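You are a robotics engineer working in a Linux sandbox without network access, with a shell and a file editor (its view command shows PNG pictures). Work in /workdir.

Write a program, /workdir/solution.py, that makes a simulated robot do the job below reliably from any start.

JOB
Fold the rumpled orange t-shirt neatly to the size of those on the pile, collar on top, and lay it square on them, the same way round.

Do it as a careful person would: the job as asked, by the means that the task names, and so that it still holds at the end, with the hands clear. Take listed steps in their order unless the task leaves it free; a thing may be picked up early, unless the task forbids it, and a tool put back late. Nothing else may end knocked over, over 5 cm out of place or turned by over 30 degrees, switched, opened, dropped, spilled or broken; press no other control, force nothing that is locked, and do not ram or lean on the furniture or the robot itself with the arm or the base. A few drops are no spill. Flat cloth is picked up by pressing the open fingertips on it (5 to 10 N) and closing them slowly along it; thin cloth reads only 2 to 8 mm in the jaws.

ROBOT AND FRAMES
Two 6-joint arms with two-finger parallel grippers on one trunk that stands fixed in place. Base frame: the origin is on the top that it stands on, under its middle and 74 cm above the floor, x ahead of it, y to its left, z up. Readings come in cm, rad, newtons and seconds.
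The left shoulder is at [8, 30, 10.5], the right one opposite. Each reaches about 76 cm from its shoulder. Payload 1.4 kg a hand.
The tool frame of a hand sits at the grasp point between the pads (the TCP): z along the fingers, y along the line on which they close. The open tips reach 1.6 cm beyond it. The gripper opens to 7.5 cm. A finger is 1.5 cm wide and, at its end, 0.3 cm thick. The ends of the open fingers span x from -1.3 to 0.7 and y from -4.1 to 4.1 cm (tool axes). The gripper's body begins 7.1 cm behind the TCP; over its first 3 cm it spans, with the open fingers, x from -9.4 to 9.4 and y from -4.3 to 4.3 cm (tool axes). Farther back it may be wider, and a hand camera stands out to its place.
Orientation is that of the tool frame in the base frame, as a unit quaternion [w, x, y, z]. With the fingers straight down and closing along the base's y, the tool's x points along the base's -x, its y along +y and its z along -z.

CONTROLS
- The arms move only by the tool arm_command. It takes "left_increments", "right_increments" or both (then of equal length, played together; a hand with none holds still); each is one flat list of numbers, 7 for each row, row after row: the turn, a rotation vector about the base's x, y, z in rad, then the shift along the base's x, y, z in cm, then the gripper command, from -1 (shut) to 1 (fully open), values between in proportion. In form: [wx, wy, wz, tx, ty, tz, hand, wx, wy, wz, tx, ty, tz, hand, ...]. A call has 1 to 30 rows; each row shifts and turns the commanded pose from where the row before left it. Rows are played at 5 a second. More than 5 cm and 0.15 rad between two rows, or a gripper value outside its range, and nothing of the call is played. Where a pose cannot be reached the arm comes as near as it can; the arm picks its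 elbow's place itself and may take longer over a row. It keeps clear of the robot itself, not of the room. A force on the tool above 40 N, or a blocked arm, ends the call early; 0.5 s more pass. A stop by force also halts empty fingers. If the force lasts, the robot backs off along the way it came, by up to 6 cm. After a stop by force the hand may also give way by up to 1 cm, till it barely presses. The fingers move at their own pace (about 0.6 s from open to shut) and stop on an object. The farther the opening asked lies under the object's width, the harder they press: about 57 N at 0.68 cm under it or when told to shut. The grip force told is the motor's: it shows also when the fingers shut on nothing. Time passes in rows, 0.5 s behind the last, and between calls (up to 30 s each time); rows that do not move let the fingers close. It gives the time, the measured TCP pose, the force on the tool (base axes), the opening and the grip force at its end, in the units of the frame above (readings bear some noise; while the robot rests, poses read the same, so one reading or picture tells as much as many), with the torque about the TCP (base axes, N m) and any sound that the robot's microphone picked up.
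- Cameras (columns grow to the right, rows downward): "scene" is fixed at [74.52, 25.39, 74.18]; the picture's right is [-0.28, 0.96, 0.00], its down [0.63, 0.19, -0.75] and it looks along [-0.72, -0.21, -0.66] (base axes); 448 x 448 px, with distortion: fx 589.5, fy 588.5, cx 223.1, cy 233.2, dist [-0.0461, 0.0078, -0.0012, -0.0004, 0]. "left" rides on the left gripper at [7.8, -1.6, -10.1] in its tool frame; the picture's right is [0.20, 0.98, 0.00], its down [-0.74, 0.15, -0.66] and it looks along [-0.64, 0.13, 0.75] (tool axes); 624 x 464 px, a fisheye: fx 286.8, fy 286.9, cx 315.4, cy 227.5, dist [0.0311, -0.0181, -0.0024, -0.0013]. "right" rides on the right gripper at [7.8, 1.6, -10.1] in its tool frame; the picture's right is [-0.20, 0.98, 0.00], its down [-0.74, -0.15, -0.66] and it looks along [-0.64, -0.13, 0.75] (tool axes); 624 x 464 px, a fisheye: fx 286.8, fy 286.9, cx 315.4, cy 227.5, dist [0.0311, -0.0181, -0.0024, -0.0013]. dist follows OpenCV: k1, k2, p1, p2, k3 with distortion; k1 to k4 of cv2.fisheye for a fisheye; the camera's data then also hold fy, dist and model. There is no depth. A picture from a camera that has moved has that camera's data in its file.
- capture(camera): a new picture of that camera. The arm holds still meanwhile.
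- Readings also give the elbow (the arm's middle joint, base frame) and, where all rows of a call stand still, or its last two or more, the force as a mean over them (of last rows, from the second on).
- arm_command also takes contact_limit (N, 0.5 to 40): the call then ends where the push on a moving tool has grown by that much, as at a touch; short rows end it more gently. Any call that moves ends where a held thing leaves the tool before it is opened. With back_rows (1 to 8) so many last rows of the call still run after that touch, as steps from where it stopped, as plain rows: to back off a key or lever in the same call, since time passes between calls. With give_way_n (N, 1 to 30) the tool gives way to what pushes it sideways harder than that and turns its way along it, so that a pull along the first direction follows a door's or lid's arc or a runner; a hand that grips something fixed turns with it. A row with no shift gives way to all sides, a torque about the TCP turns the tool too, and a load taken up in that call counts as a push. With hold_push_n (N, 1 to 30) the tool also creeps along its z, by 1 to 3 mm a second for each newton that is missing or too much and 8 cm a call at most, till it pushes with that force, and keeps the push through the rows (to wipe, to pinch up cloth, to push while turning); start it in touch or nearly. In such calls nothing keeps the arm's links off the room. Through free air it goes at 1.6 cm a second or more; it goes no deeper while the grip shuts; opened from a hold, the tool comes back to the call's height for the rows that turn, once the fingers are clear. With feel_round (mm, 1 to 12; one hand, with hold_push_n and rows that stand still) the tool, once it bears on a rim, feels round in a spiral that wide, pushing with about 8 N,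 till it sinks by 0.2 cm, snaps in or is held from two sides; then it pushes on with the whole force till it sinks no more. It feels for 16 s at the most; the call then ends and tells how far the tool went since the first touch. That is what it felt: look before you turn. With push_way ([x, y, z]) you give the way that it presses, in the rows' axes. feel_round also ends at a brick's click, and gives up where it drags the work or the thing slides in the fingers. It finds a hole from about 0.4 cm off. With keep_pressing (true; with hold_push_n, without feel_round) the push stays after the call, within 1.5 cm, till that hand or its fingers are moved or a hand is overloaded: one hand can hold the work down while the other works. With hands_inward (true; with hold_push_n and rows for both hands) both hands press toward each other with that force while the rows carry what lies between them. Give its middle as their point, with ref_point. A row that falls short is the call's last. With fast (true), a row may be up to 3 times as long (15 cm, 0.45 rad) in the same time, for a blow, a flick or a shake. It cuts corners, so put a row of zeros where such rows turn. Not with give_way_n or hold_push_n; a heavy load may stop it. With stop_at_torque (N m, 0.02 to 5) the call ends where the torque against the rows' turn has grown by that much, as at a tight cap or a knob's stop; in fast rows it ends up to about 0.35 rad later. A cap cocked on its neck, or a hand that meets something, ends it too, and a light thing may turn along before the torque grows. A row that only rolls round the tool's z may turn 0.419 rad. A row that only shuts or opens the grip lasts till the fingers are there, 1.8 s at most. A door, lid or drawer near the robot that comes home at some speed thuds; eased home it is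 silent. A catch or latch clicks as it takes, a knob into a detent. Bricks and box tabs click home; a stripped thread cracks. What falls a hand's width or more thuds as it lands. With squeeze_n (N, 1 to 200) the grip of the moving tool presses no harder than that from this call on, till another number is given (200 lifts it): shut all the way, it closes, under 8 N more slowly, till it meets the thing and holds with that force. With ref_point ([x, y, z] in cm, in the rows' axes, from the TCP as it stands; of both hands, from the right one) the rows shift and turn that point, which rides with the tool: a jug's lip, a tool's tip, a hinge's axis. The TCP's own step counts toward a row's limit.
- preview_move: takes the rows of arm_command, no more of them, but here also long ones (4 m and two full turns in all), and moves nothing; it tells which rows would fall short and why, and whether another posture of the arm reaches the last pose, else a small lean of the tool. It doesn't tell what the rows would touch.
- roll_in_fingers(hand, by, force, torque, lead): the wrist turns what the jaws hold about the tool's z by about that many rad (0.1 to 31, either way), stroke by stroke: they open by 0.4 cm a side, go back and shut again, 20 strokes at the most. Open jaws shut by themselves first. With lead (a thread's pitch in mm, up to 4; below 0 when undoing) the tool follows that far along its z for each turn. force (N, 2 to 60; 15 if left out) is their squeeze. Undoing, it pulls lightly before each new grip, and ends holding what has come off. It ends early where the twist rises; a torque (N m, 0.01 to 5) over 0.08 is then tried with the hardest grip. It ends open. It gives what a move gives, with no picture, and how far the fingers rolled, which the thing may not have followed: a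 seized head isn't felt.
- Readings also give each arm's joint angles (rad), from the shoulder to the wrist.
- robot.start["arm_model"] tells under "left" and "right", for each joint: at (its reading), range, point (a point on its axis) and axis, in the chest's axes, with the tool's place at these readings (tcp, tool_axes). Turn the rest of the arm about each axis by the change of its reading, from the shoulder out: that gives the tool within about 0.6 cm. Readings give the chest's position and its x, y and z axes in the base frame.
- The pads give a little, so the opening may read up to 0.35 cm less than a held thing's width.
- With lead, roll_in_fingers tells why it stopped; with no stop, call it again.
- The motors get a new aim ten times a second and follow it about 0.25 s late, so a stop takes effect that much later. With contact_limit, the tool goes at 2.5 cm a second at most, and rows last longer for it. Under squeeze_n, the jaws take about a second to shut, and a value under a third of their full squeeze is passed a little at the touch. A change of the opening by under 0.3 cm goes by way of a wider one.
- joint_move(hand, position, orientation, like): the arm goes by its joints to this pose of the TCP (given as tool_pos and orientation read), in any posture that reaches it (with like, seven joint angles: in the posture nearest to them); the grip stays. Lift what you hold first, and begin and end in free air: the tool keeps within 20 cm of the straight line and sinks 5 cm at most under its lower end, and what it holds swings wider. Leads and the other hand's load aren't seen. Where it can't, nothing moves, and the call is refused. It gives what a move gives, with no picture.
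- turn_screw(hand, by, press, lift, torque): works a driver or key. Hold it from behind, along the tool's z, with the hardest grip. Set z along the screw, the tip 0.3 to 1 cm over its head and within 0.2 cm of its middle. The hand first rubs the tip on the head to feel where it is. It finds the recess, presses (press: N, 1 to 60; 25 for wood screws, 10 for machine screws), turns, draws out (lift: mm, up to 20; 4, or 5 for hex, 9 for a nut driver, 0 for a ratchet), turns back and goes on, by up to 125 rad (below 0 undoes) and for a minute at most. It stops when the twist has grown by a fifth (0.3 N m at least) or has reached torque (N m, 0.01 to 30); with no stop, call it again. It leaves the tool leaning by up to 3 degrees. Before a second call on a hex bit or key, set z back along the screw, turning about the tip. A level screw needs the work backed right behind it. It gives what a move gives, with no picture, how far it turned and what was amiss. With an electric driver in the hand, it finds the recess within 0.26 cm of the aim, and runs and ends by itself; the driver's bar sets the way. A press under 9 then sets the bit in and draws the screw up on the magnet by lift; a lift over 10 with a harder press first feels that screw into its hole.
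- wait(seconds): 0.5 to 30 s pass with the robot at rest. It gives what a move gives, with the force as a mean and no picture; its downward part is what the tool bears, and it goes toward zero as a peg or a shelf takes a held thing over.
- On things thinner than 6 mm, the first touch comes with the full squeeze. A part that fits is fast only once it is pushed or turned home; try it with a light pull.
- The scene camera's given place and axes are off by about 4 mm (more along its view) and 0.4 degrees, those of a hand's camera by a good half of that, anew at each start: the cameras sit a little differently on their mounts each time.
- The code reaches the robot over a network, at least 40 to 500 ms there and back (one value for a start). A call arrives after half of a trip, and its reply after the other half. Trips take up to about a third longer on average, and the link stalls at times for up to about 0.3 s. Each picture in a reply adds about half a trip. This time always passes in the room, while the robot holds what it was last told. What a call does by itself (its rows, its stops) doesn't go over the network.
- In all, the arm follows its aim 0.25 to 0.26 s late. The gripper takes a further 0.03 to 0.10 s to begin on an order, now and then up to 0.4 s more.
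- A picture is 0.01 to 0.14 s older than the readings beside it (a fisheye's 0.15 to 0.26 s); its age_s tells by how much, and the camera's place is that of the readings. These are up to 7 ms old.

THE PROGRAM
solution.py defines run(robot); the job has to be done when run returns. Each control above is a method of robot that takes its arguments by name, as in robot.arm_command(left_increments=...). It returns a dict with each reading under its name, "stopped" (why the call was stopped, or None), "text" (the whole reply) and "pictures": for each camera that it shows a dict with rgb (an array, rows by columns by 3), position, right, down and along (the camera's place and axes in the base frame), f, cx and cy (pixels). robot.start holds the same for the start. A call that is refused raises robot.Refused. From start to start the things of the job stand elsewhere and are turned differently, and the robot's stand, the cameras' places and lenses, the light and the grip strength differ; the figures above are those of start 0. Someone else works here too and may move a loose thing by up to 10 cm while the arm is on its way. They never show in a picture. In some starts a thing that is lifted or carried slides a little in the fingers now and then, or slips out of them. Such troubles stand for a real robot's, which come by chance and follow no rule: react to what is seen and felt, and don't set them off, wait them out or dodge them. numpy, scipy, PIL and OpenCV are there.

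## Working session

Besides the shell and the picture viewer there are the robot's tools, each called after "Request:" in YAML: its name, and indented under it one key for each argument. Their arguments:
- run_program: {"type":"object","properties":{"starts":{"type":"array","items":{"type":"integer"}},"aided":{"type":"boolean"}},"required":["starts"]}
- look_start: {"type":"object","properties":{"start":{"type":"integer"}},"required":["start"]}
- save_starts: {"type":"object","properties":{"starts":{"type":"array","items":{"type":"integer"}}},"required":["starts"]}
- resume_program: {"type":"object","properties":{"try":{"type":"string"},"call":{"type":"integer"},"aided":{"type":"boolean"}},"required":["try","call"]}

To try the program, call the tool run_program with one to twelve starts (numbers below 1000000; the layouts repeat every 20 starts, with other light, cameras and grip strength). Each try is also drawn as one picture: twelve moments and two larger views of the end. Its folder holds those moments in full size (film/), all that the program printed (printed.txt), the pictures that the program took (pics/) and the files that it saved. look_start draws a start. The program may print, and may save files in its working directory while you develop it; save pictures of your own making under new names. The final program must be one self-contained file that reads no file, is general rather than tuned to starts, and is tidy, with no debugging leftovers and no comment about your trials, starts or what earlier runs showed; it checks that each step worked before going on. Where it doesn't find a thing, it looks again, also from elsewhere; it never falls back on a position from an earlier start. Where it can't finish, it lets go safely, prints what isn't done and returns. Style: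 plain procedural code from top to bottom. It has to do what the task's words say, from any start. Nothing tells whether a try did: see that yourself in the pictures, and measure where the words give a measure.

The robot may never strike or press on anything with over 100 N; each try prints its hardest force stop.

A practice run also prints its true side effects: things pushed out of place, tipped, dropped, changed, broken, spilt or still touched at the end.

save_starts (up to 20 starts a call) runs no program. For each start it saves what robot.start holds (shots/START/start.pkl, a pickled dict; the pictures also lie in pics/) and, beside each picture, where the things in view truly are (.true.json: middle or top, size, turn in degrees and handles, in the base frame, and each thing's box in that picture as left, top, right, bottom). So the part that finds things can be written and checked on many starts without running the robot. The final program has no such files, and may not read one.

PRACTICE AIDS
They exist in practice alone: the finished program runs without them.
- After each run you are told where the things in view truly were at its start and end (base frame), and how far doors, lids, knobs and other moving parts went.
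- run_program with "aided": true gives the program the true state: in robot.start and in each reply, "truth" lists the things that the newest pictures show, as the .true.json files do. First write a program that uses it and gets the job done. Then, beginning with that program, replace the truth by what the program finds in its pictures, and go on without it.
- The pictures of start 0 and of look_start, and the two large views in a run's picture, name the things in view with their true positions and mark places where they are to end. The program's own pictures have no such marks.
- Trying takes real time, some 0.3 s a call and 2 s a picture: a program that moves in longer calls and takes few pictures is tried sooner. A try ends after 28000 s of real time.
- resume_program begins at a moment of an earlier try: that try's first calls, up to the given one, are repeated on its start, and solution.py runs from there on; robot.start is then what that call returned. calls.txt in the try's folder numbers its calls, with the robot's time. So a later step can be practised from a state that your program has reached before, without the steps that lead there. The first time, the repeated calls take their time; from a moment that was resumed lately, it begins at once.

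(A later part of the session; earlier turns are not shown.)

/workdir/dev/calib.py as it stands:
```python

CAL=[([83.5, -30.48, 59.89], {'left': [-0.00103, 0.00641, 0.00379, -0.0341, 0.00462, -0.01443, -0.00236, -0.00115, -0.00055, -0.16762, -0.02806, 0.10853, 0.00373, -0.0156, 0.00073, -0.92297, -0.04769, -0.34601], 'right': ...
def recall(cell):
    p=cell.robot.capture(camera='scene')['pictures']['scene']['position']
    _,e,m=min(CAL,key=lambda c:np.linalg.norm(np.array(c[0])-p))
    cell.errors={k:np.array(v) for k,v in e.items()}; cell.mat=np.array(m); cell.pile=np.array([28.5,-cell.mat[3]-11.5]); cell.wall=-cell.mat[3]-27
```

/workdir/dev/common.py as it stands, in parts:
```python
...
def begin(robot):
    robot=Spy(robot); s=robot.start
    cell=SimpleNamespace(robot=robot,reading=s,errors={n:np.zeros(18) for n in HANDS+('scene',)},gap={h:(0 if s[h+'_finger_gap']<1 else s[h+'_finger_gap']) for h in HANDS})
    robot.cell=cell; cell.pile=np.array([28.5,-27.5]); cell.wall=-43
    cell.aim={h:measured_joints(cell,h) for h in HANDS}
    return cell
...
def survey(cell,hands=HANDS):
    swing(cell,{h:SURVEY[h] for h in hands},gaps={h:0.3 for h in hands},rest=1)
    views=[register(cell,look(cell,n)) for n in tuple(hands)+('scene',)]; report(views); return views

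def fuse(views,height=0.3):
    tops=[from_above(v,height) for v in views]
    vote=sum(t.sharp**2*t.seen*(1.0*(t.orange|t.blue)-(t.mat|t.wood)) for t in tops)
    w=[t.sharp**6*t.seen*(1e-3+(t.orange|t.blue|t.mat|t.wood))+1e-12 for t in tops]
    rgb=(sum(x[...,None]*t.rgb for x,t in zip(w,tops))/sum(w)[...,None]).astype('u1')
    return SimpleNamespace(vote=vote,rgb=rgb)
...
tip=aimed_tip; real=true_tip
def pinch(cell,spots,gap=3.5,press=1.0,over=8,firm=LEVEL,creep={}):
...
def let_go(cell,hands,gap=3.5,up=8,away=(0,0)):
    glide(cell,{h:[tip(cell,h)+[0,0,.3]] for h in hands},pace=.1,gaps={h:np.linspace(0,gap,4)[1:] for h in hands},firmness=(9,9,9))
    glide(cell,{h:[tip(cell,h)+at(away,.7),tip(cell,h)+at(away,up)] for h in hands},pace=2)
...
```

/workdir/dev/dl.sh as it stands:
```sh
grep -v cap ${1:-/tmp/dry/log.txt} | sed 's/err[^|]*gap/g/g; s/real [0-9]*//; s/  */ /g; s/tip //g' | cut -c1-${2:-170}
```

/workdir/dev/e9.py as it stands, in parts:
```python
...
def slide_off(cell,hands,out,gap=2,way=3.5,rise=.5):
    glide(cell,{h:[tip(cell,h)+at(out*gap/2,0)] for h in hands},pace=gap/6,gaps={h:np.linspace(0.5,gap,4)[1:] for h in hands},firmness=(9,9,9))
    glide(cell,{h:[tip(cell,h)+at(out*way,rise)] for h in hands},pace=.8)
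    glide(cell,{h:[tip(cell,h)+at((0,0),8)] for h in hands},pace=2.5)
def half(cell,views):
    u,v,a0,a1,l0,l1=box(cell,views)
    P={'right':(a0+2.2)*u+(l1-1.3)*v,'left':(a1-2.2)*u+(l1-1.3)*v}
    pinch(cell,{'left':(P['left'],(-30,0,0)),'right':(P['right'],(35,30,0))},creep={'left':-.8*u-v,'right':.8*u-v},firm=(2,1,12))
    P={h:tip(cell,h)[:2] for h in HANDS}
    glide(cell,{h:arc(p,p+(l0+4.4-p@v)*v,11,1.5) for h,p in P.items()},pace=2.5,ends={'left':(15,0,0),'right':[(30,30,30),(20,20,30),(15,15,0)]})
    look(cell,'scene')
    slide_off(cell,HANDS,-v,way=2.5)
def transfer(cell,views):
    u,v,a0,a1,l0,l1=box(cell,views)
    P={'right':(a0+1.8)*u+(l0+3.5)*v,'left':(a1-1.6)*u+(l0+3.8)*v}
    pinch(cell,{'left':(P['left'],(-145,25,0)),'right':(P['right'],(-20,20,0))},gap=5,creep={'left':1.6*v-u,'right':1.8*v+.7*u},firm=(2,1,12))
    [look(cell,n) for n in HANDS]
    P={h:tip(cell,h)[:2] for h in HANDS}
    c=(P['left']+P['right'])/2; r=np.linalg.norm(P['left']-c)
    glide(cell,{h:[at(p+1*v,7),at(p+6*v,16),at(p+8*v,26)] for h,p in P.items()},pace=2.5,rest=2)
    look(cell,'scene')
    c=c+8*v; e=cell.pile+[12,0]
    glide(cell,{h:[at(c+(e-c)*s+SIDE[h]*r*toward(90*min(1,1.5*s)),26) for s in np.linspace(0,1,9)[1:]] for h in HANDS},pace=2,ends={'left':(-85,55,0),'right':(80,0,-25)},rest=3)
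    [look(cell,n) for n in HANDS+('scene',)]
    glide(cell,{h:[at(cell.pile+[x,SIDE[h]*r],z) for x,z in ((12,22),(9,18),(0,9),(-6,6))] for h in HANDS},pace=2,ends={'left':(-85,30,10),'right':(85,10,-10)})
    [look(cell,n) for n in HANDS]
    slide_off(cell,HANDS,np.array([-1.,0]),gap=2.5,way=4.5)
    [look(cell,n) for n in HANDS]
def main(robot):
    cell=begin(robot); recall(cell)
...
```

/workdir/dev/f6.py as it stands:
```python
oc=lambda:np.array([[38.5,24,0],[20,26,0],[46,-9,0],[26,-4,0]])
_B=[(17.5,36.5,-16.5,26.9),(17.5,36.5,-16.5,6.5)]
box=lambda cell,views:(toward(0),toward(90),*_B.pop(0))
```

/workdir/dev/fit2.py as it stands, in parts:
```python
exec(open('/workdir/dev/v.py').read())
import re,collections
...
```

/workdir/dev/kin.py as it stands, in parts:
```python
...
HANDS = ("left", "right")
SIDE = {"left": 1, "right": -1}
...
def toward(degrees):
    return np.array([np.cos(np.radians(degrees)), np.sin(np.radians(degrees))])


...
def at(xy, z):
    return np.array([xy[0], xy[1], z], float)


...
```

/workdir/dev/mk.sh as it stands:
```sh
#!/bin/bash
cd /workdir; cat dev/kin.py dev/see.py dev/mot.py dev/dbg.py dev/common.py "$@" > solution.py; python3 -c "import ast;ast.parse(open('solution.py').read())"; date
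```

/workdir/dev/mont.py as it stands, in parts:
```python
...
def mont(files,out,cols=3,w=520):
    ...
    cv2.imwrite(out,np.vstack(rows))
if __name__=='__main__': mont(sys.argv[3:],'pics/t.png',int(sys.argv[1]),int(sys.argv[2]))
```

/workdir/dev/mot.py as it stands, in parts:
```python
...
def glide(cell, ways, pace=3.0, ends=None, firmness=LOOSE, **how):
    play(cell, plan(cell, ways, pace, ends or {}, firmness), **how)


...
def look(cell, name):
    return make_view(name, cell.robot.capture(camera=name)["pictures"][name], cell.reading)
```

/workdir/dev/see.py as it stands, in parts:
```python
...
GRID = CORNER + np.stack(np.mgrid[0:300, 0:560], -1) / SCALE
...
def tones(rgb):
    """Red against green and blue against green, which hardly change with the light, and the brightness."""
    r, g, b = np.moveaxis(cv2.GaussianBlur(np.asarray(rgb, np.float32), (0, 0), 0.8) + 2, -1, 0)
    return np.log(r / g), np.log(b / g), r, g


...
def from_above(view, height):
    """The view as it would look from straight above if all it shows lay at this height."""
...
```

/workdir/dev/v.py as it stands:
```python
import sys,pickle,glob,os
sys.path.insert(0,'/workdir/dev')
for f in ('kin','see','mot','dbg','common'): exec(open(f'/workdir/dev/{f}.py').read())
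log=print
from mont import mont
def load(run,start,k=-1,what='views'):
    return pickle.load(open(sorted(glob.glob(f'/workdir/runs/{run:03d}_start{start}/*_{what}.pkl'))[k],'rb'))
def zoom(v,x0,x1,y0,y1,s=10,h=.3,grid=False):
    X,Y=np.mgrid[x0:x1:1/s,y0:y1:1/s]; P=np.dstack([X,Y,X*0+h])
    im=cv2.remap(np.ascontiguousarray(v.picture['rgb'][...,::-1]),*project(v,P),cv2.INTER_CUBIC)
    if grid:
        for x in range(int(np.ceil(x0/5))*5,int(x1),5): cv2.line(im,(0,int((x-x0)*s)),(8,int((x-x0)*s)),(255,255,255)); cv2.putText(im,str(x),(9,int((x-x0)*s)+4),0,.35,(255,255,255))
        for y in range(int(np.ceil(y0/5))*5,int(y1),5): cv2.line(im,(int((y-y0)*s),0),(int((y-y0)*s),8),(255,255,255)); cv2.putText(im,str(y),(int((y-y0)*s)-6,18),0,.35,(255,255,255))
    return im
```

View /workdir/pics/t.png

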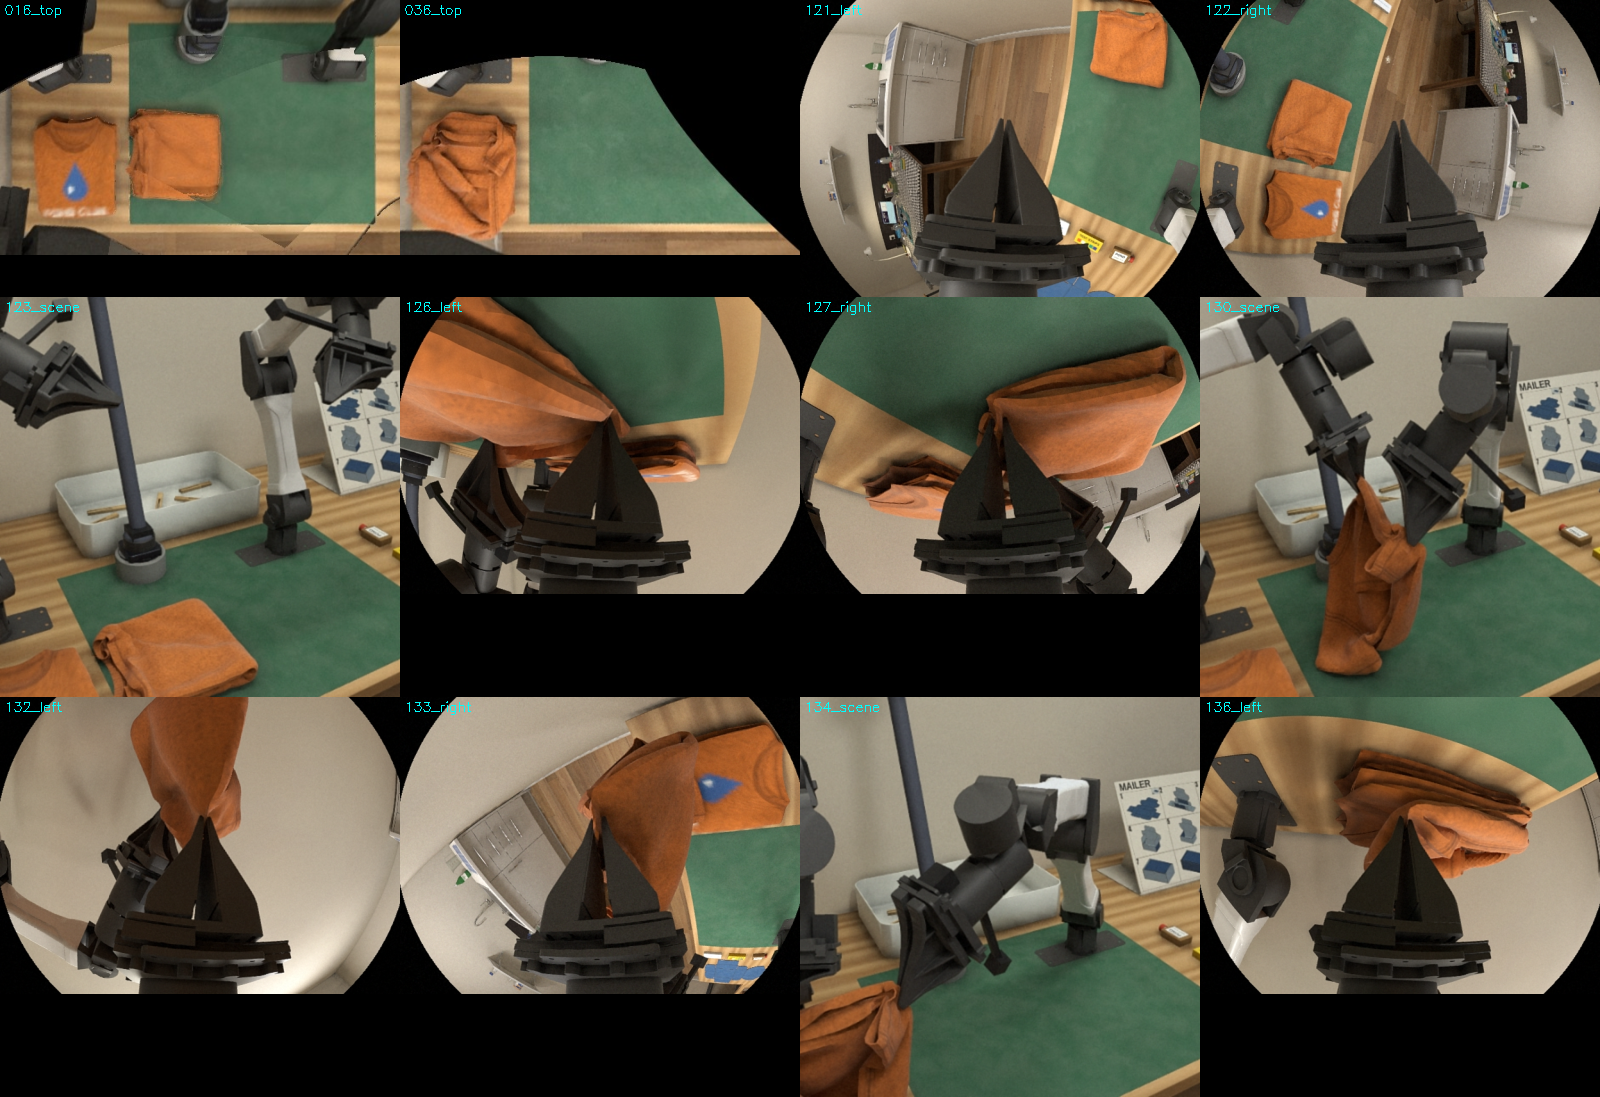

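```bash
cd /workdir && mv runs/015_start8/pics/t.png pics/t.png; sed -i "s#'pics/t.png'#'/workdir/pics/t.png'#" dev/mont.py; cat dev/mont.py
```

```text
import sys,cv2,numpy as np,os
def mont(files,out,cols=3,w=520):
    ims=[]
    for f in files:
        im=cv2.imread(f) if isinstance(f,str) else f
        im=cv2.resize(im,(w,int(im.shape[0]*w/im.shape[1])),interpolation=cv2.INTER_AREA if w<im.shape[1] else cv2.INTER_CUBIC)
        if isinstance(f,str):
            p=f.split('/'); lab=(p[1].split('_start')[-1]+' ' if len(p)>2 else '')+os.path.basename(f)[:-4]
            cv2.putText(im,lab,(4,14),0,.45,(255,255,0),1)
        ims.append(im)
    rows=[]
    for i in range(0,len(ims),cols):
        r=ims[i:i+cols]; h=max(x.shape[0] for x in r)
        r=[np.pad(x,((0,h-x.shape[0]),(0,0),(0,0))) for x in r]+[np.zeros((h,w,3),'u1')]*(cols-len(r))
        rows.append(np.hstack(r))
    cv2.imwrite(out,np.vstack(rows))
if __name__=='__main__': mont(sys.argv[3:],'/workdir/pics/t.png',int(sys.argv[1]),int(sys.argv[2]))
```

View /workdir/pics/t.png

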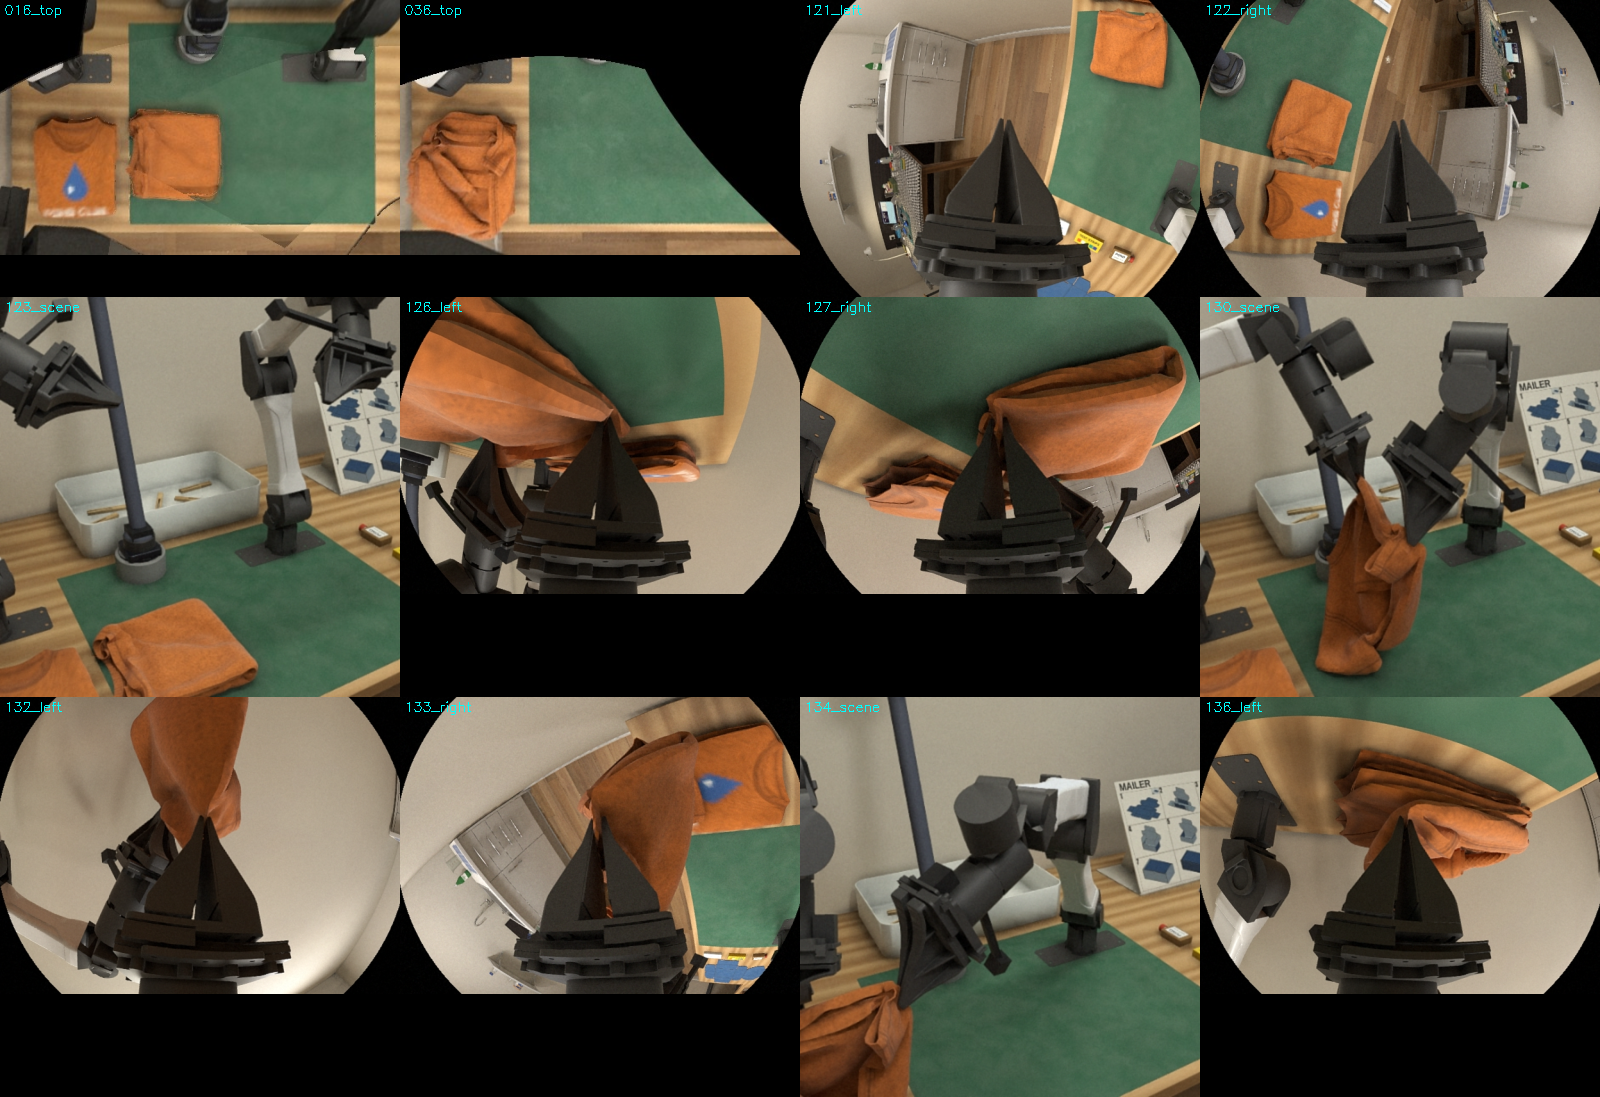

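```bash
cd /workdir && grep -o "'top_z': [0-9.]*" runs/015_start8/log.txt | tr '\n' ' '; python3 - <<'E'
s=open('dev/e9.py').read()
a=s.index('def half(')
s=s[:a]+'''def half(cell,views):
    u,v,a0,a1,l0,l1=box(cell,views)
    P={'right':(a0+2.2)*u+(l0+4.2)*v,'left':(a1-2.2)*u+(l0+4.2)*v}
    pinch(cell,{'left':(P['left'],(-150,20,-4)),'right':(P['right'],(-15,20,4))},gap=4,firm=(2,1,12))
    [look(cell,n) for n in HANDS]
    P={h:tip(cell,h)[:2]-.5*SIDE[h]*u for h in HANDS}
    glide(cell,{h:[at(p+1.5*v,3),at(p+6*v,6),at(p+(l1-9-p@v)*v,6),at(p+(l1-2.5-p@v)*v,2)] for h,p in P.items()},pace=2,ends={'left':(-120,10,-20),'right':(10,20,20)})
    [look(cell,n) for n in HANDS+('scene',)]
    slide_off(cell,HANDS,v,way=3.5)
def transfer(cell,views):
    u,v,a0,a1,l0,l1=box(cell,views)
    P={'right':(a0+1.8)*u+(l1-7.5)*v,'left':(a1-1.8)*u+(l1-7.5)*v}
    pinch(cell,{'left':(P['left'],(-90,0,-12)),'right':(P['right'],(90,20,-12))},gap=6,firm=(2,1,12))
    [look(cell,n) for n in HANDS]
    P={h:tip(cell,h)[:2]-1*SIDE[h]*u for h in HANDS}
    glide(cell,{h:[at(p,3),at(p-8*v,17),at(p-25*v,19)] for h,p in P.items()},pace=2.5,rest=2,ends={'right':(90,30,-30),'left':(-90,10,-10)})
    [look(cell,n) for n in HANDS+('scene',)]
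    glide(cell,{h:[at(p-23*v,15),at(p-14*v,5),at(p-9*v,1)] for h,p in P.items()},pace=2,ends={'right':(90,20,-12),'left':(-90,0,-12)})
    let_go(cell,HANDS,gap=6)
def main(robot):
    cell=begin(robot); recall(cell)
    half(cell,survey(cell))
    transfer(cell,survey(cell))
    survey(cell)
'''
open('dev/e9.py','w').write(s)
E
sed -i 's/(17.5,36.5,-16.5,6.5)/(17.5,36.5,7,29)/' dev/f6.py
dev/mk.sh dev/calib.py dev/e9.py dev/f6.py && python3 dev/fake.py 8 && dev/dl.sh | grep -v "69 -16" ; dev/mk.sh dev/calib.py dev/e9.py
```

```text
'top_z': 3.4 'top_z': 3.4 'top_z': 3.4 'top_z': 3.4 'top_z': 4.6 'top_z': 3.8 'top_z': 3.8 'top_z': 3.8 'top_z': 4.5 'top_z': 4.5 'top_z': 29.6 'top_z': 28.9 'top_z': 28.9 'top_z': 28.9 'top_z': 9.8 'top_z': 9.8 'top_z': 10.0 'top_z': 10.0 'top_z': 10.0 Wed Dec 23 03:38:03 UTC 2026
8 ok 52 s 35 calls
pinch [[-129. 39. -3.]
 [ -15. 20. 4.]] 1.24
# 6 t 9.0 rows 23 | l [36.3 -8.3 8. ] [-124 39 1] g 4.0 | r [ 17.7 -16.3 8. ] [-16 18 1] g 4.0 
ROOM -1.0 [((24, 17), -1.0), ((24, 17), 0.0)]
# 7 t 12.2 rows 12 | l [ 34.3 -12.3 -2.1] [-129 39 -3] g 0.26 | r [ 19.7 -12.3 -1.1] [-15 20 4] g 0.26 
# 10 t 17.4 rows 22 | l [33.8 24.4 2. ] [-115 12 -17] g 0.26 | r [20.2 24.4 2. ] [ 6 22 22] g 0.26 
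# 14 t 18.8 rows 3 | l [33.8 25.4 2. ] [-114 12 -17] g 2.0 | r [20.2 25.4 2. ] [ 7 22 23] g 2.0 
# 15 t 20.6 rows 5 | l [33.8 28.9 2.5] [-109 14 -16] g 2.0 | r [20.2 28.9 2.5] [16 28 29] g 2.0 
# 16 t 22.2 rows 4 | l [33.8 28.9 10.5] [-97 13 -1] g 2.0 | r [20.2 28.9 10.5] [ 9 32 29] g 2.0 
pinch [[-90. 5. -12.]
 [ 92. 36. -12.]] 0.16
# 21 t 32.8 rows 22 | l [36.7 25.5 8. ] [-89 5 -7] g 6.0 | r [17.3 17.5 8. ] [ 92 36 -12] g 6.0 
# 22 t 36.0 rows 12 | l [34.7 21.5 -1.4] [-90 5 -12] g 0.26 | r [19.3 21.5 -2.2] [ 92 36 -12] g 0.26 
# 25 t 40.4 rows 18 | l [33.7 -3.5 19. ] [-82 27 1] g 0.26 | r [20.3 -3.5 19. ] [ 90 30 -30] g 0.26 
# 29 t 43.8 rows 13 | l [33.7 12.5 1. ] [-90 1 -11] g 0.26 | r [20.3 12.5 1. ] [ 90 21 -12] g 0.26 
# 30 t 45.2 rows 3 | l [33.7 12.5 1.3] [-90 1 -11] g 6.0 | r [20.3 12.5 1.3] [ 90 21 -12] g 6.0 
# 31 t 46.8 rows 4 | l [33.7 12.5 9.3] [-88 7 -6] g 6.0 | r [20.3 12.5 9.3] [ 92 26 -15] g 6.0 
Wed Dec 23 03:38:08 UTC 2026
```

Request:
resume_program:
  try: "014_start8"
  call: 82
  aided: true

```text
start 8: the program ran to its end; ended at 230 s after 35 calls; force stops 0; side effects: none; picture: runs/016_start8/film.png
truly, at the start (base frame, cm): orange t-shirt middle [19.4, 8.9, 2.4], its own corners (two of the hem, then the upper outer ends) [[17.5, 11.3, 0.1], [17.3, 8.8, 0.1], [23.5, 5.4, 0.1], [11.3, 7.0, 0.7]], the middle of its top edge [24.9, 11.4, 1.0], 23% lying open; folded orange t-shirt middle [28.5, -27.5, 3.1], turned 91.0 degrees; cool pack middle [36.2, 50.5, 0.8], turned -179.0 degrees; test strip box middle [24.2, 50.7, 0.9], turned 178.0 degrees; pond sample flask middle [12.5, 50.5, 1.0], turned -178.0 degrees; blue mailer left inner wall middle [27.6, 61.5, 0.2], turned to 0.0 degrees (shut 90.0,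 open 0.0); blue mailer left wall top middle [27.6, 65.1, 0.2], turned to 0.0 degrees (shut 90.0, open 0.0); blue mailer left front ear middle [37.0, 69.8, 0.2], turned to -0.0 degrees (shut 90.0, open 0.0); blue mailer left outer wall middle [27.6, 68.8, 0.2], turned to 0.0 degrees (shut 90.0, open 0.0)
truly, at the end (base frame, cm): orange t-shirt middle [31.4, 10.8, 1.3], its own corners (two of the hem, then the upper outer ends) [[26.1, 18.7, 0.7], [33.9, 19.1, 1.3], [31.7, 12.4, 0.5], [35.6, 15.0, 1.5]], the middle of its top edge [29.3, 21.2, 0.2], 27% lying open; folded orange t-shirt middle [28.5, -27.5, 3.1], turned 91.0 degrees
truly, parts that move: blue mailer left inner wall turns from 90 (shut) to 0 (open) degrees: 0 at the start, 0 to 0 on the way, 0 at the end; blue mailer left wall top turns from 90 (shut) to 0 (open) degrees: 0 at the start, 0 to 0 on the way, 0 at the end; blue mailer left front ear turns from 90 (shut) to 0 (open) degrees: -0 at the start, -0 to -0 on the way, -0 at the end; blue mailer left outer wall turns from 90 (shut) to 0 (open) degrees: 0 at the start, 0 to 0 on the way, 0 at the end; blue mailer left back ear turns from 90 (shut) to 0 (open) degrees: 0 at the start, 0 to 0 on the way, 0 at the end
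```

```bash
cd /workdir; R=$(ls -d runs/* | tail -1); dev/dl.sh $R/log.txt 150 | grep -v "6[89] -1[56]"; grep -o "'top_z': [0-9.]*" $R/log.txt | cut -d' ' -f2| tr '\n' ' '; P=($(ls $R/pics/*.png | tail -21)); python3 dev/mont.py 4 400 $(ls $R/*_top.jpg | tail -2) ${P[@]:5:5} ${P[@]:12:6} ${P[20]}
```

```text
box -1.5 [ 17. 36.2 -16. 27.4]
pinch [[-130. 39. -3.]
 [ -15. 20. 4.]] 1.15
# 6 t 168.4 rows 23 | l [35.5 -8.2 8.4] [-124 38 0] g 3.96 | r [ 16.6 -16.2 8.7] [-17 17 0] g 4.05
ROOM -1.0 [((24, 17), -1.0), ((24, 17), 0.0)]
# 7 t 176.7 rows 12 | l [ 33.3 -12.9 0.5] [-129 41 -3] g 0.37 | r [ 19. -12.1 0.3] [-16 20 5] g 0.31
# 10 t 182.7 rows 22 | l [34.1 23.5 2.7] [-114 12 -16] g 0.37 | r [20. 24. 2.6] [ 6 22 23] g 0.29
# 14 t 184.5 rows 3 | l [34.1 24.8 2.4] [-114 12 -17] g 2.05 | r [20.2 25.2 2.9] [ 6 22 24] g 2.02
# 15 t 186.4 rows 5 | l [34.2 28.3 2.4] [-108 13 -16] g 2.05 | r [20.1 28.5 3.1] [16 27 29] g 2.02
# 16 t 188.0 rows 4 | l [34.1 28.5 10.1] [-96 12 -3] g 2.05 | r [20.3 28.8 10.2] [10 31 29] g 2.02
box 14.0 [22.9 42.9 2.9 22.1]
pinch [[-90. 3. -12.]
 [ 91. 30. -12.]] 0.06
# 21 t 199.1 rows 22 | l [38.1 28.2 8.5] [-89 4 -6] g 6.05 | r [18.6 15.9 9. ] [ 90 31 -11] g 5.98
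# 22 t 212.6 rows 12 | l [35.4 24.3 0.2] [-89 2 -14] g 0.68 | r [21.4 21.3 1. ] [ 91 34 -15] g 0.77
# 25 t 217.6 rows 18 | l [40.6 -0. 19. ] [-82 28 5] g 0.64 | r [27.4 -3.8 19.5] [ 89 30 -29] g 0.73
# 29 t 221.5 rows 13 | l [37.4 14.6 1.7] [-89 1 -12] g 0.64 | r [24. 11.4 1.8] [ 89 20 -12] g 0.73
# 30 t 222.7 rows 3 | l [37.4 14.7 1.6] [-90 1 -12] g 5.94 | r [23.5 11.3 1.8] [ 89 20 -12] g 6.05
# 31 t 224.5 rows 4 | l [37.5 15. 8.7] [-89 5 -4] g 5.94 | r [23.1 11.4 8.7] [ 90 22 -11] g 6.05
3.4 3.4 3.4 3.4 3.5 3.5 4.6 4.6 4.6 6.7 6.7 6.7 5.0 5.0 23.4 23.4 23.4 4.0 4.0 4.0 
```

View /workdir/pics/t.png

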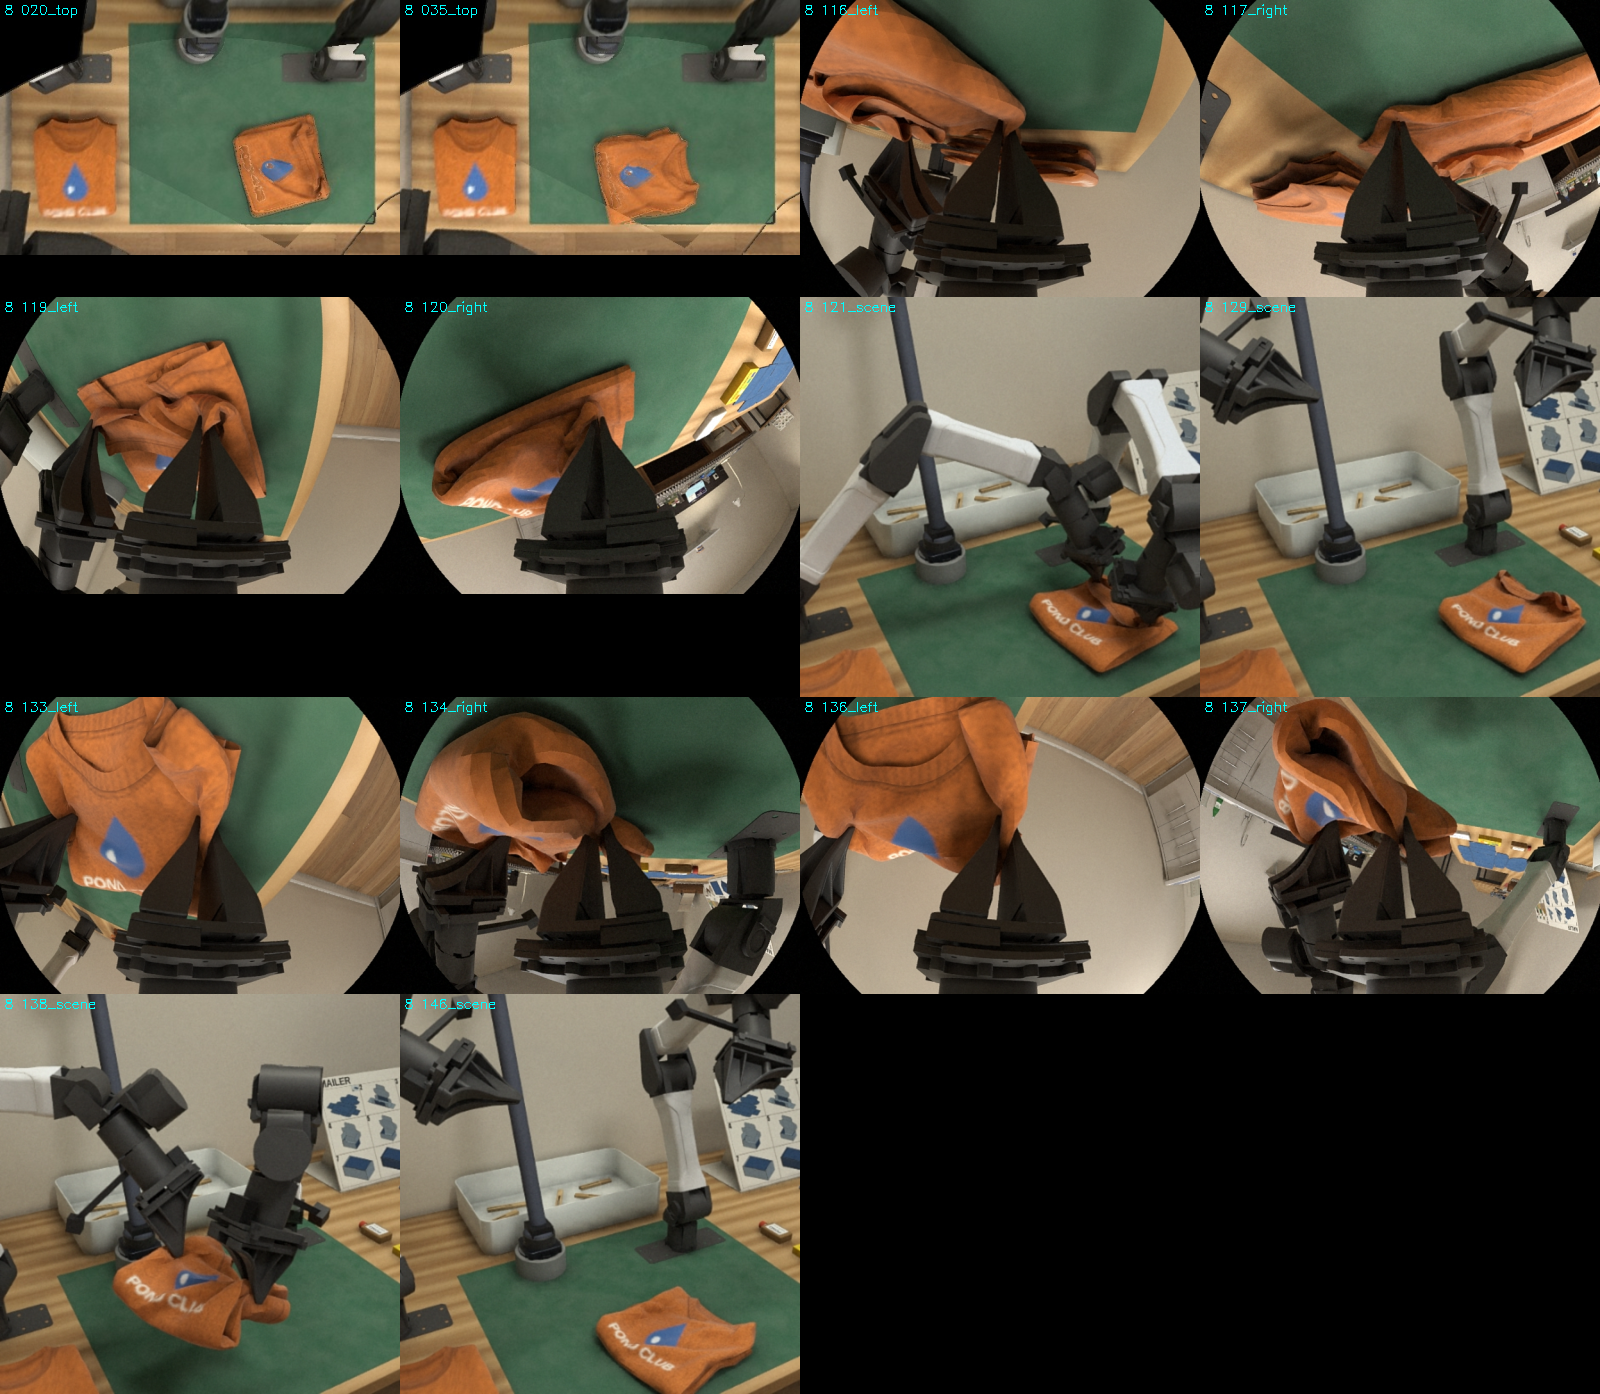

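```bash
cd /workdir && cat > /tmp/a2.py <<'E'
exec(open('/workdir/dev/v.py').read())
ims=[]
for s in (0,5,7,12):
    for k in (1,2,3):
        V=load(8,s,k); im=fuse(V).rgb[40:290,140:500,::-1].copy(); cv2.putText(im,f'{s} {k}',(4,14),0,.5,(255,255,0)); ims.append(im)
mont(ims,'/workdir/pics/t.png',3,520)
E
python3 /tmp/a2.py
```

```text
(no output)
```

View /workdir/pics/t.png

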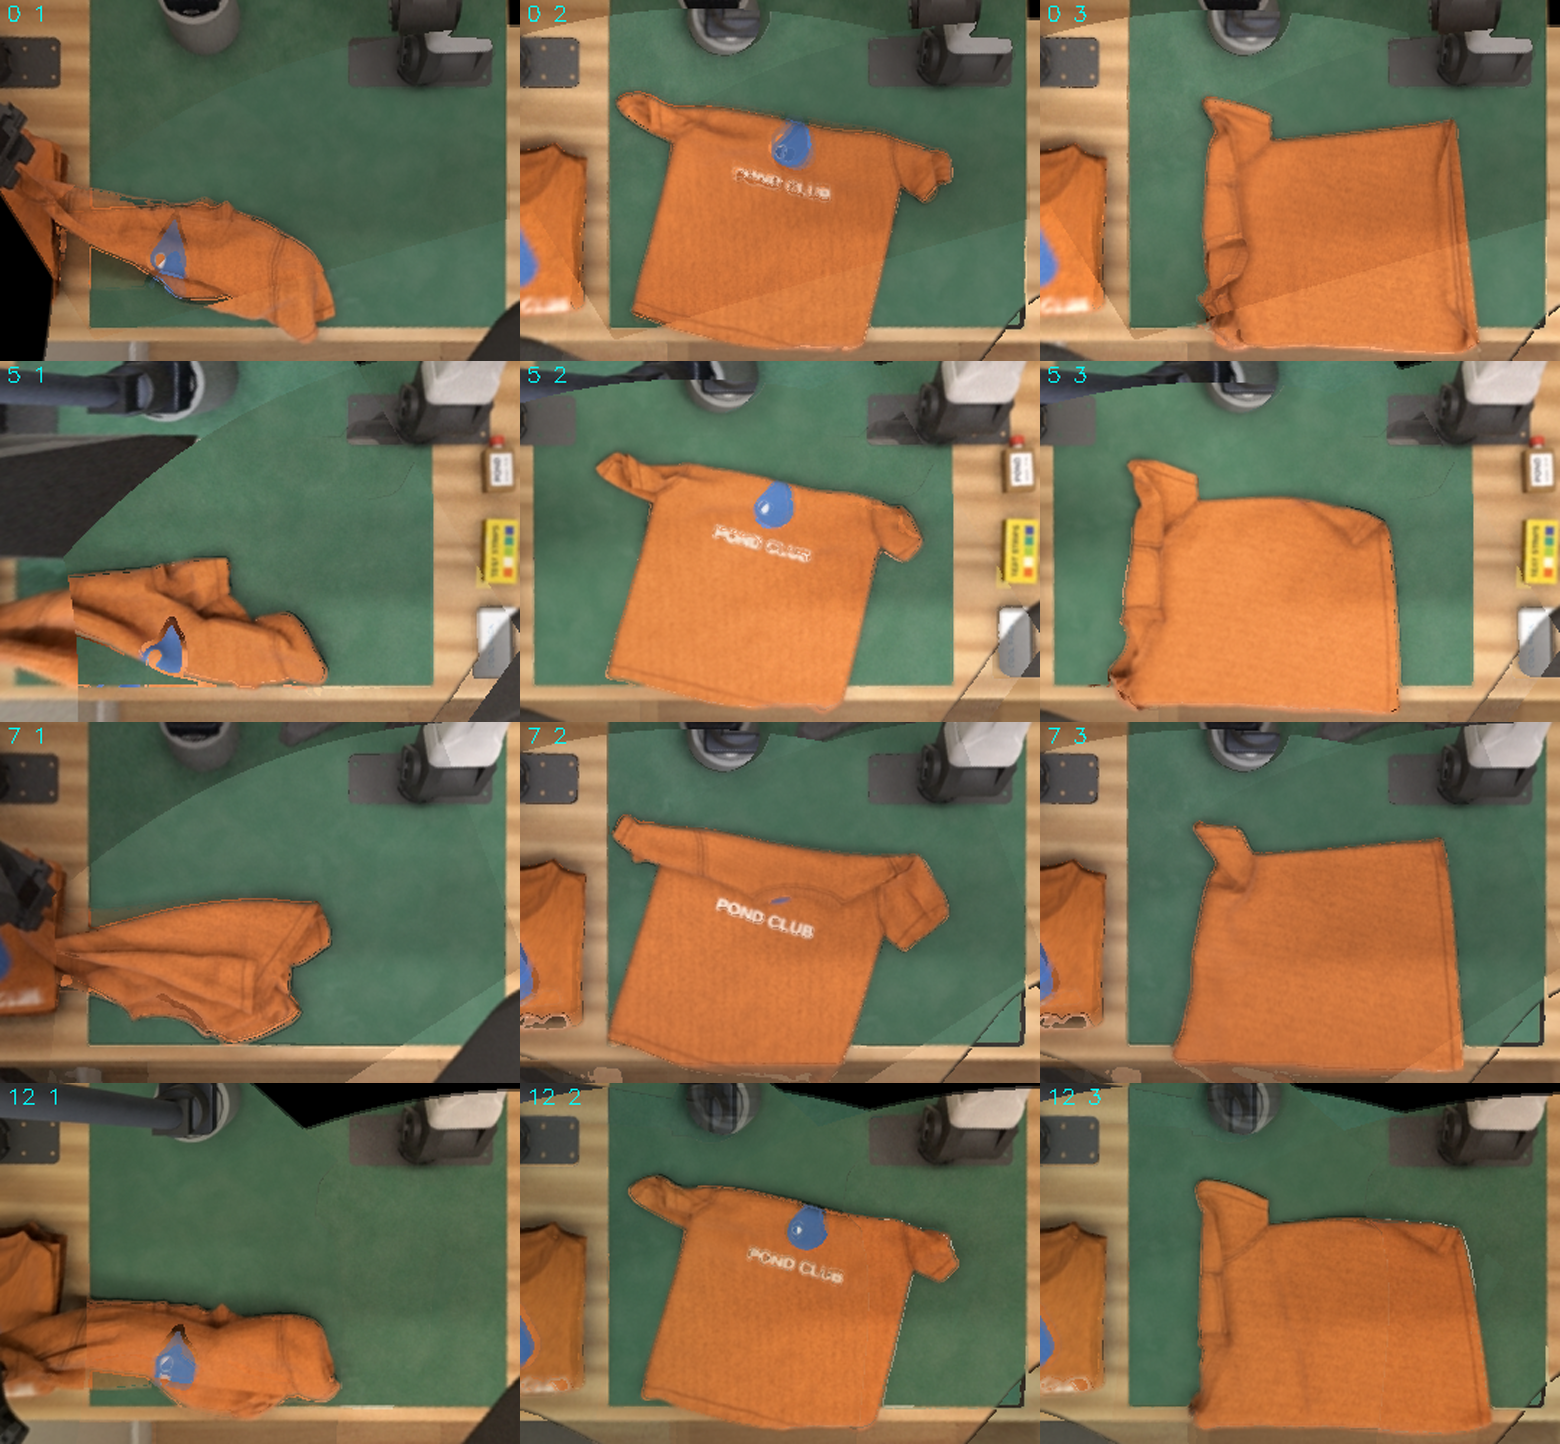

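```bash
cd /workdir && cat > /tmp/a2.py <<'E'
exec(open('/workdir/dev/v.py').read())
V=load(12,8,0)
H=np.array([[15.7,0],[15.7,25.6],[20.2,25.0],[24.7,32.6],[13.4,38.2],[6.6,40.9],[5.2,42.3],[2.8,41.4],[0,41.1]]); T=np.vstack([H,H[-2::-1]*[-1,1]])
im=zoom(V[1],8,50,-20,30,s=20,h=.1,grid=True)
c,a=np.array([22.6,26.2]),-87.3
P=c+T[:,:1]*toward(a+90)+T[:,1:]*toward(a)
cv2.polylines(im,[np.int32((P-[8,-20])[:,::-1]*20)],True,(255,255,255))
cv2.imwrite('/workdir/pics/t.png',im)
E
python3 /tmp/a2.py; grep "^# 12 " runs/012_start8/log.txt; sed -n 12,14p runs/012_start8/log.txt | cut -c1-50
```

```text
# 12 cap right {'centre': [25.1, 3.2, 0.5], 'corners': [[46.3, -8.8, 1.0], [38.7, 25.0, 1.3], [13.2, 26.0, 1.0], [12.9, -15.4, 0.6]], 'top_z': 2.2, 'own_corners': [[19.3, 26.1, 0.9], [38.7, 24.9, 0.3], [46.3, -8.8, 1.0], [26.7, -8.0, 1.3]], 'lies_open': 0.76, 'neck': [20.9, -16.3, 0.2]}
# 10 t 127.2 real 110 rows 25  | l tip [29.1 17.6 
# 11 cap left {'centre': [25.1, 3.2, 0.5], 'corner
# 12 cap right {'centre': [25.1, 3.2, 0.5], 'corne
```

View /workdir/pics/t.png

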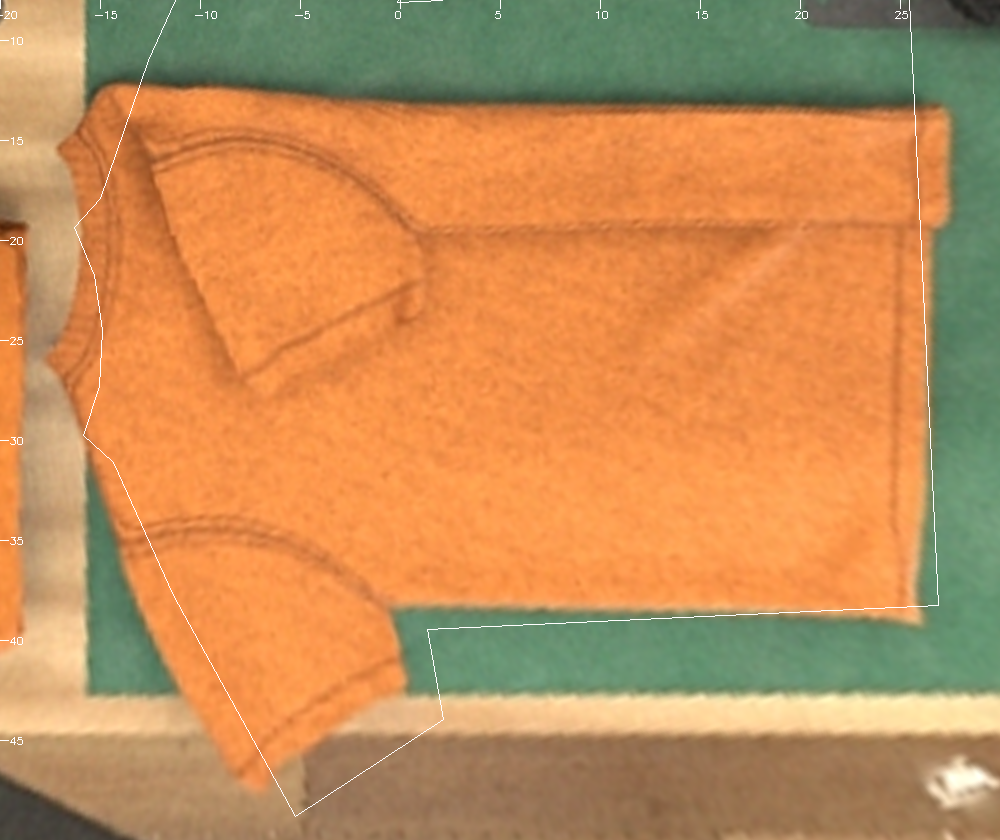

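```bash
cd /workdir && cat > /tmp/a3.py <<'E'
exec(open('/workdir/dev/v.py').read())
for s in (0,4,5,7,8,12,14):
    V=load(8,s,2); e,m=load(8,s,0,'cal'); sh=16-m[3]
    X,Y=GRID[...,0],GRID[...,1]-sh
    for v in V:
        t=from_above(v,.3); red,blue,r,g=tones(t.rgb); red-=v.mat_tone[0]; blue-=v.mat_tone[1]
        Z={'cloth':(abs(X-34)<5)&(abs(Y-2)<8),'pile':(abs(X-26)<3)&(abs(Y+29)<7),'wood':(abs(X-15)<1.5)&(abs(Y+30)<8)|(abs(X-43.8)<.3)&(abs(Y-28)<8)|(abs(X-25)<12)&(abs(Y-44)<1)}
        print(s,v.name[0],v.origin.round() if s==0 else '',*[f"{k} R{np.median(r[z&t.seen]):.0f} rg{np.percentile(red[z&t.seen],[2,98])} rb{np.percentile((red-blue)[z&t.seen],[2,98])}" for k,z in Z.items() if (z&t.seen).sum()>50])
E
python3 /tmp/a3.py
```

```text
0 l [20. 16. 50.] cloth R205 rg[0.87 0.89] rb[1.28 1.33] wood R199 rg[0.48 0.6 ] rb[0.51 0.74]
0 r [ 13. -12.  50.] cloth R243 rg[0.83 0.87] rb[1.23 1.3 ] pile R207 rg[0.89 0.95] rb[1.36 1.52] wood R189 rg[0.46 0.62] rb[0.5  0.81]
0 s [75. 25. 74.] cloth R202 rg[0.88 0.9 ] rb[1.26 1.32] pile R186 rg[0.88 0.92] rb[1.22 1.39] wood R147 rg[0.58 0.82] rb[0.71 1.09]
4 l  cloth R225 rg[0.76 0.84] rb[1.09 1.26] pile R206 rg[0.82 0.89] rb[1.22 1.43] wood R216 rg[0.4 0.8] rb[0.25 1.14]
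4 r  cloth R257 rg[0.68 0.81] rb[0.96 1.19] pile R234 rg[0.79 0.94] rb[0.94 1.49] wood R227 rg[0.37 0.75] rb[0.4  1.04]
4 s  cloth R232 rg[0.38 0.84] rb[0.2  1.18] pile R201 rg[0.29 0.94] rb[0.06 1.4 ] wood R181 rg[0.4  0.67] rb[0.25 0.93]
5 l  cloth R234 rg[-0.04  0.85] rb[-0.03  1.26] wood R221 rg[0.47 0.83] rb[0.5  1.23]
5 r  cloth R230 rg[-0.03  0.84] rb[-0.02  1.25] pile R191 rg[0.86 0.95] rb[1.19 1.5 ] wood R180 rg[0.49 0.81] rb[0.56 1.17]
5 s  cloth R245 rg[-0.02  0.82] rb[-0.02  1.12] pile R92 rg[0.38 0.92] rb[0.21 1.31] wood R86 rg[0.39 0.82] rb[0.25 1.15]
7 l  cloth R211 rg[0.87 0.89] rb[1.27 1.32] wood R210 rg[0.41 0.6 ] rb[0.25 0.76]
7 r  cloth R232 rg[0.85 0.88] rb[1.24 1.3 ] pile R193 rg[0.81 0.96] rb[0.89 1.5 ] wood R171 rg[0.53 0.62] rb[0.61 0.78]
7 s  cloth R181 rg[0.89 0.92] rb[1.28 1.36] pile R160 rg[0.04 0.96] rb[-0.63  1.5 ] wood R130 rg[0.54 0.88] rb[0.61 1.26]
8 l  cloth R256 rg[0.32 0.83] rb[0.39 1.25] wood R255 rg[0.4  0.81] rb[0.44 1.2 ]
8 r  cloth R256 rg[0.45 0.85] rb[0.57 1.27] pile R234 rg[0.84 0.94] rb[1.14 1.49] wood R206 rg[0.42 0.77] rb[0.46 1.09]
8 s  cloth R191 rg[0.42 0.89] rb[0.52 1.26] pile R176 rg[0.9  0.93] rb[1.31 1.4 ] wood R156 rg[0.57 0.93] rb[0.68 1.29]
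12 l  cloth R213 rg[0.86 0.89] rb[1.28 1.35] wood R206 rg[0.51 0.6 ] rb[0.55 0.76]
12 r  cloth R180 rg[0.86 0.9 ] rb[1.27 1.35] pile R154 rg[0.87 0.98] rb[1.11 1.58] wood R138 rg[0.53 0.64] rb[0.59 0.81]
12 s  cloth R208 rg[0.86 0.89] rb[1.23 1.3 ] pile R171 rg[0.89 0.96] rb[1.27 1.52] wood R144 rg[0.34 0.64] rb[0.12 0.84]
14 l  cloth R228 rg[0.79 0.83] rb[1.15 1.25] wood R214 rg[0.41 0.8 ] rb[0.39 1.18]
14 r  cloth R216 rg[0.72 0.79] rb[0.99 1.14] pile R188 rg[0.85 0.95] rb[1.28 1.54] wood R179 rg[0.36 0.74] rb[0.35 0.98]
14 s  cloth R256 rg[0.73 0.8 ] rb[1.01 1.14] pile R186 rg[0.36 1.01] rb[0.17 1.77] wood R227 rg[0.31 0.75] rb[0.1  1.06]
```

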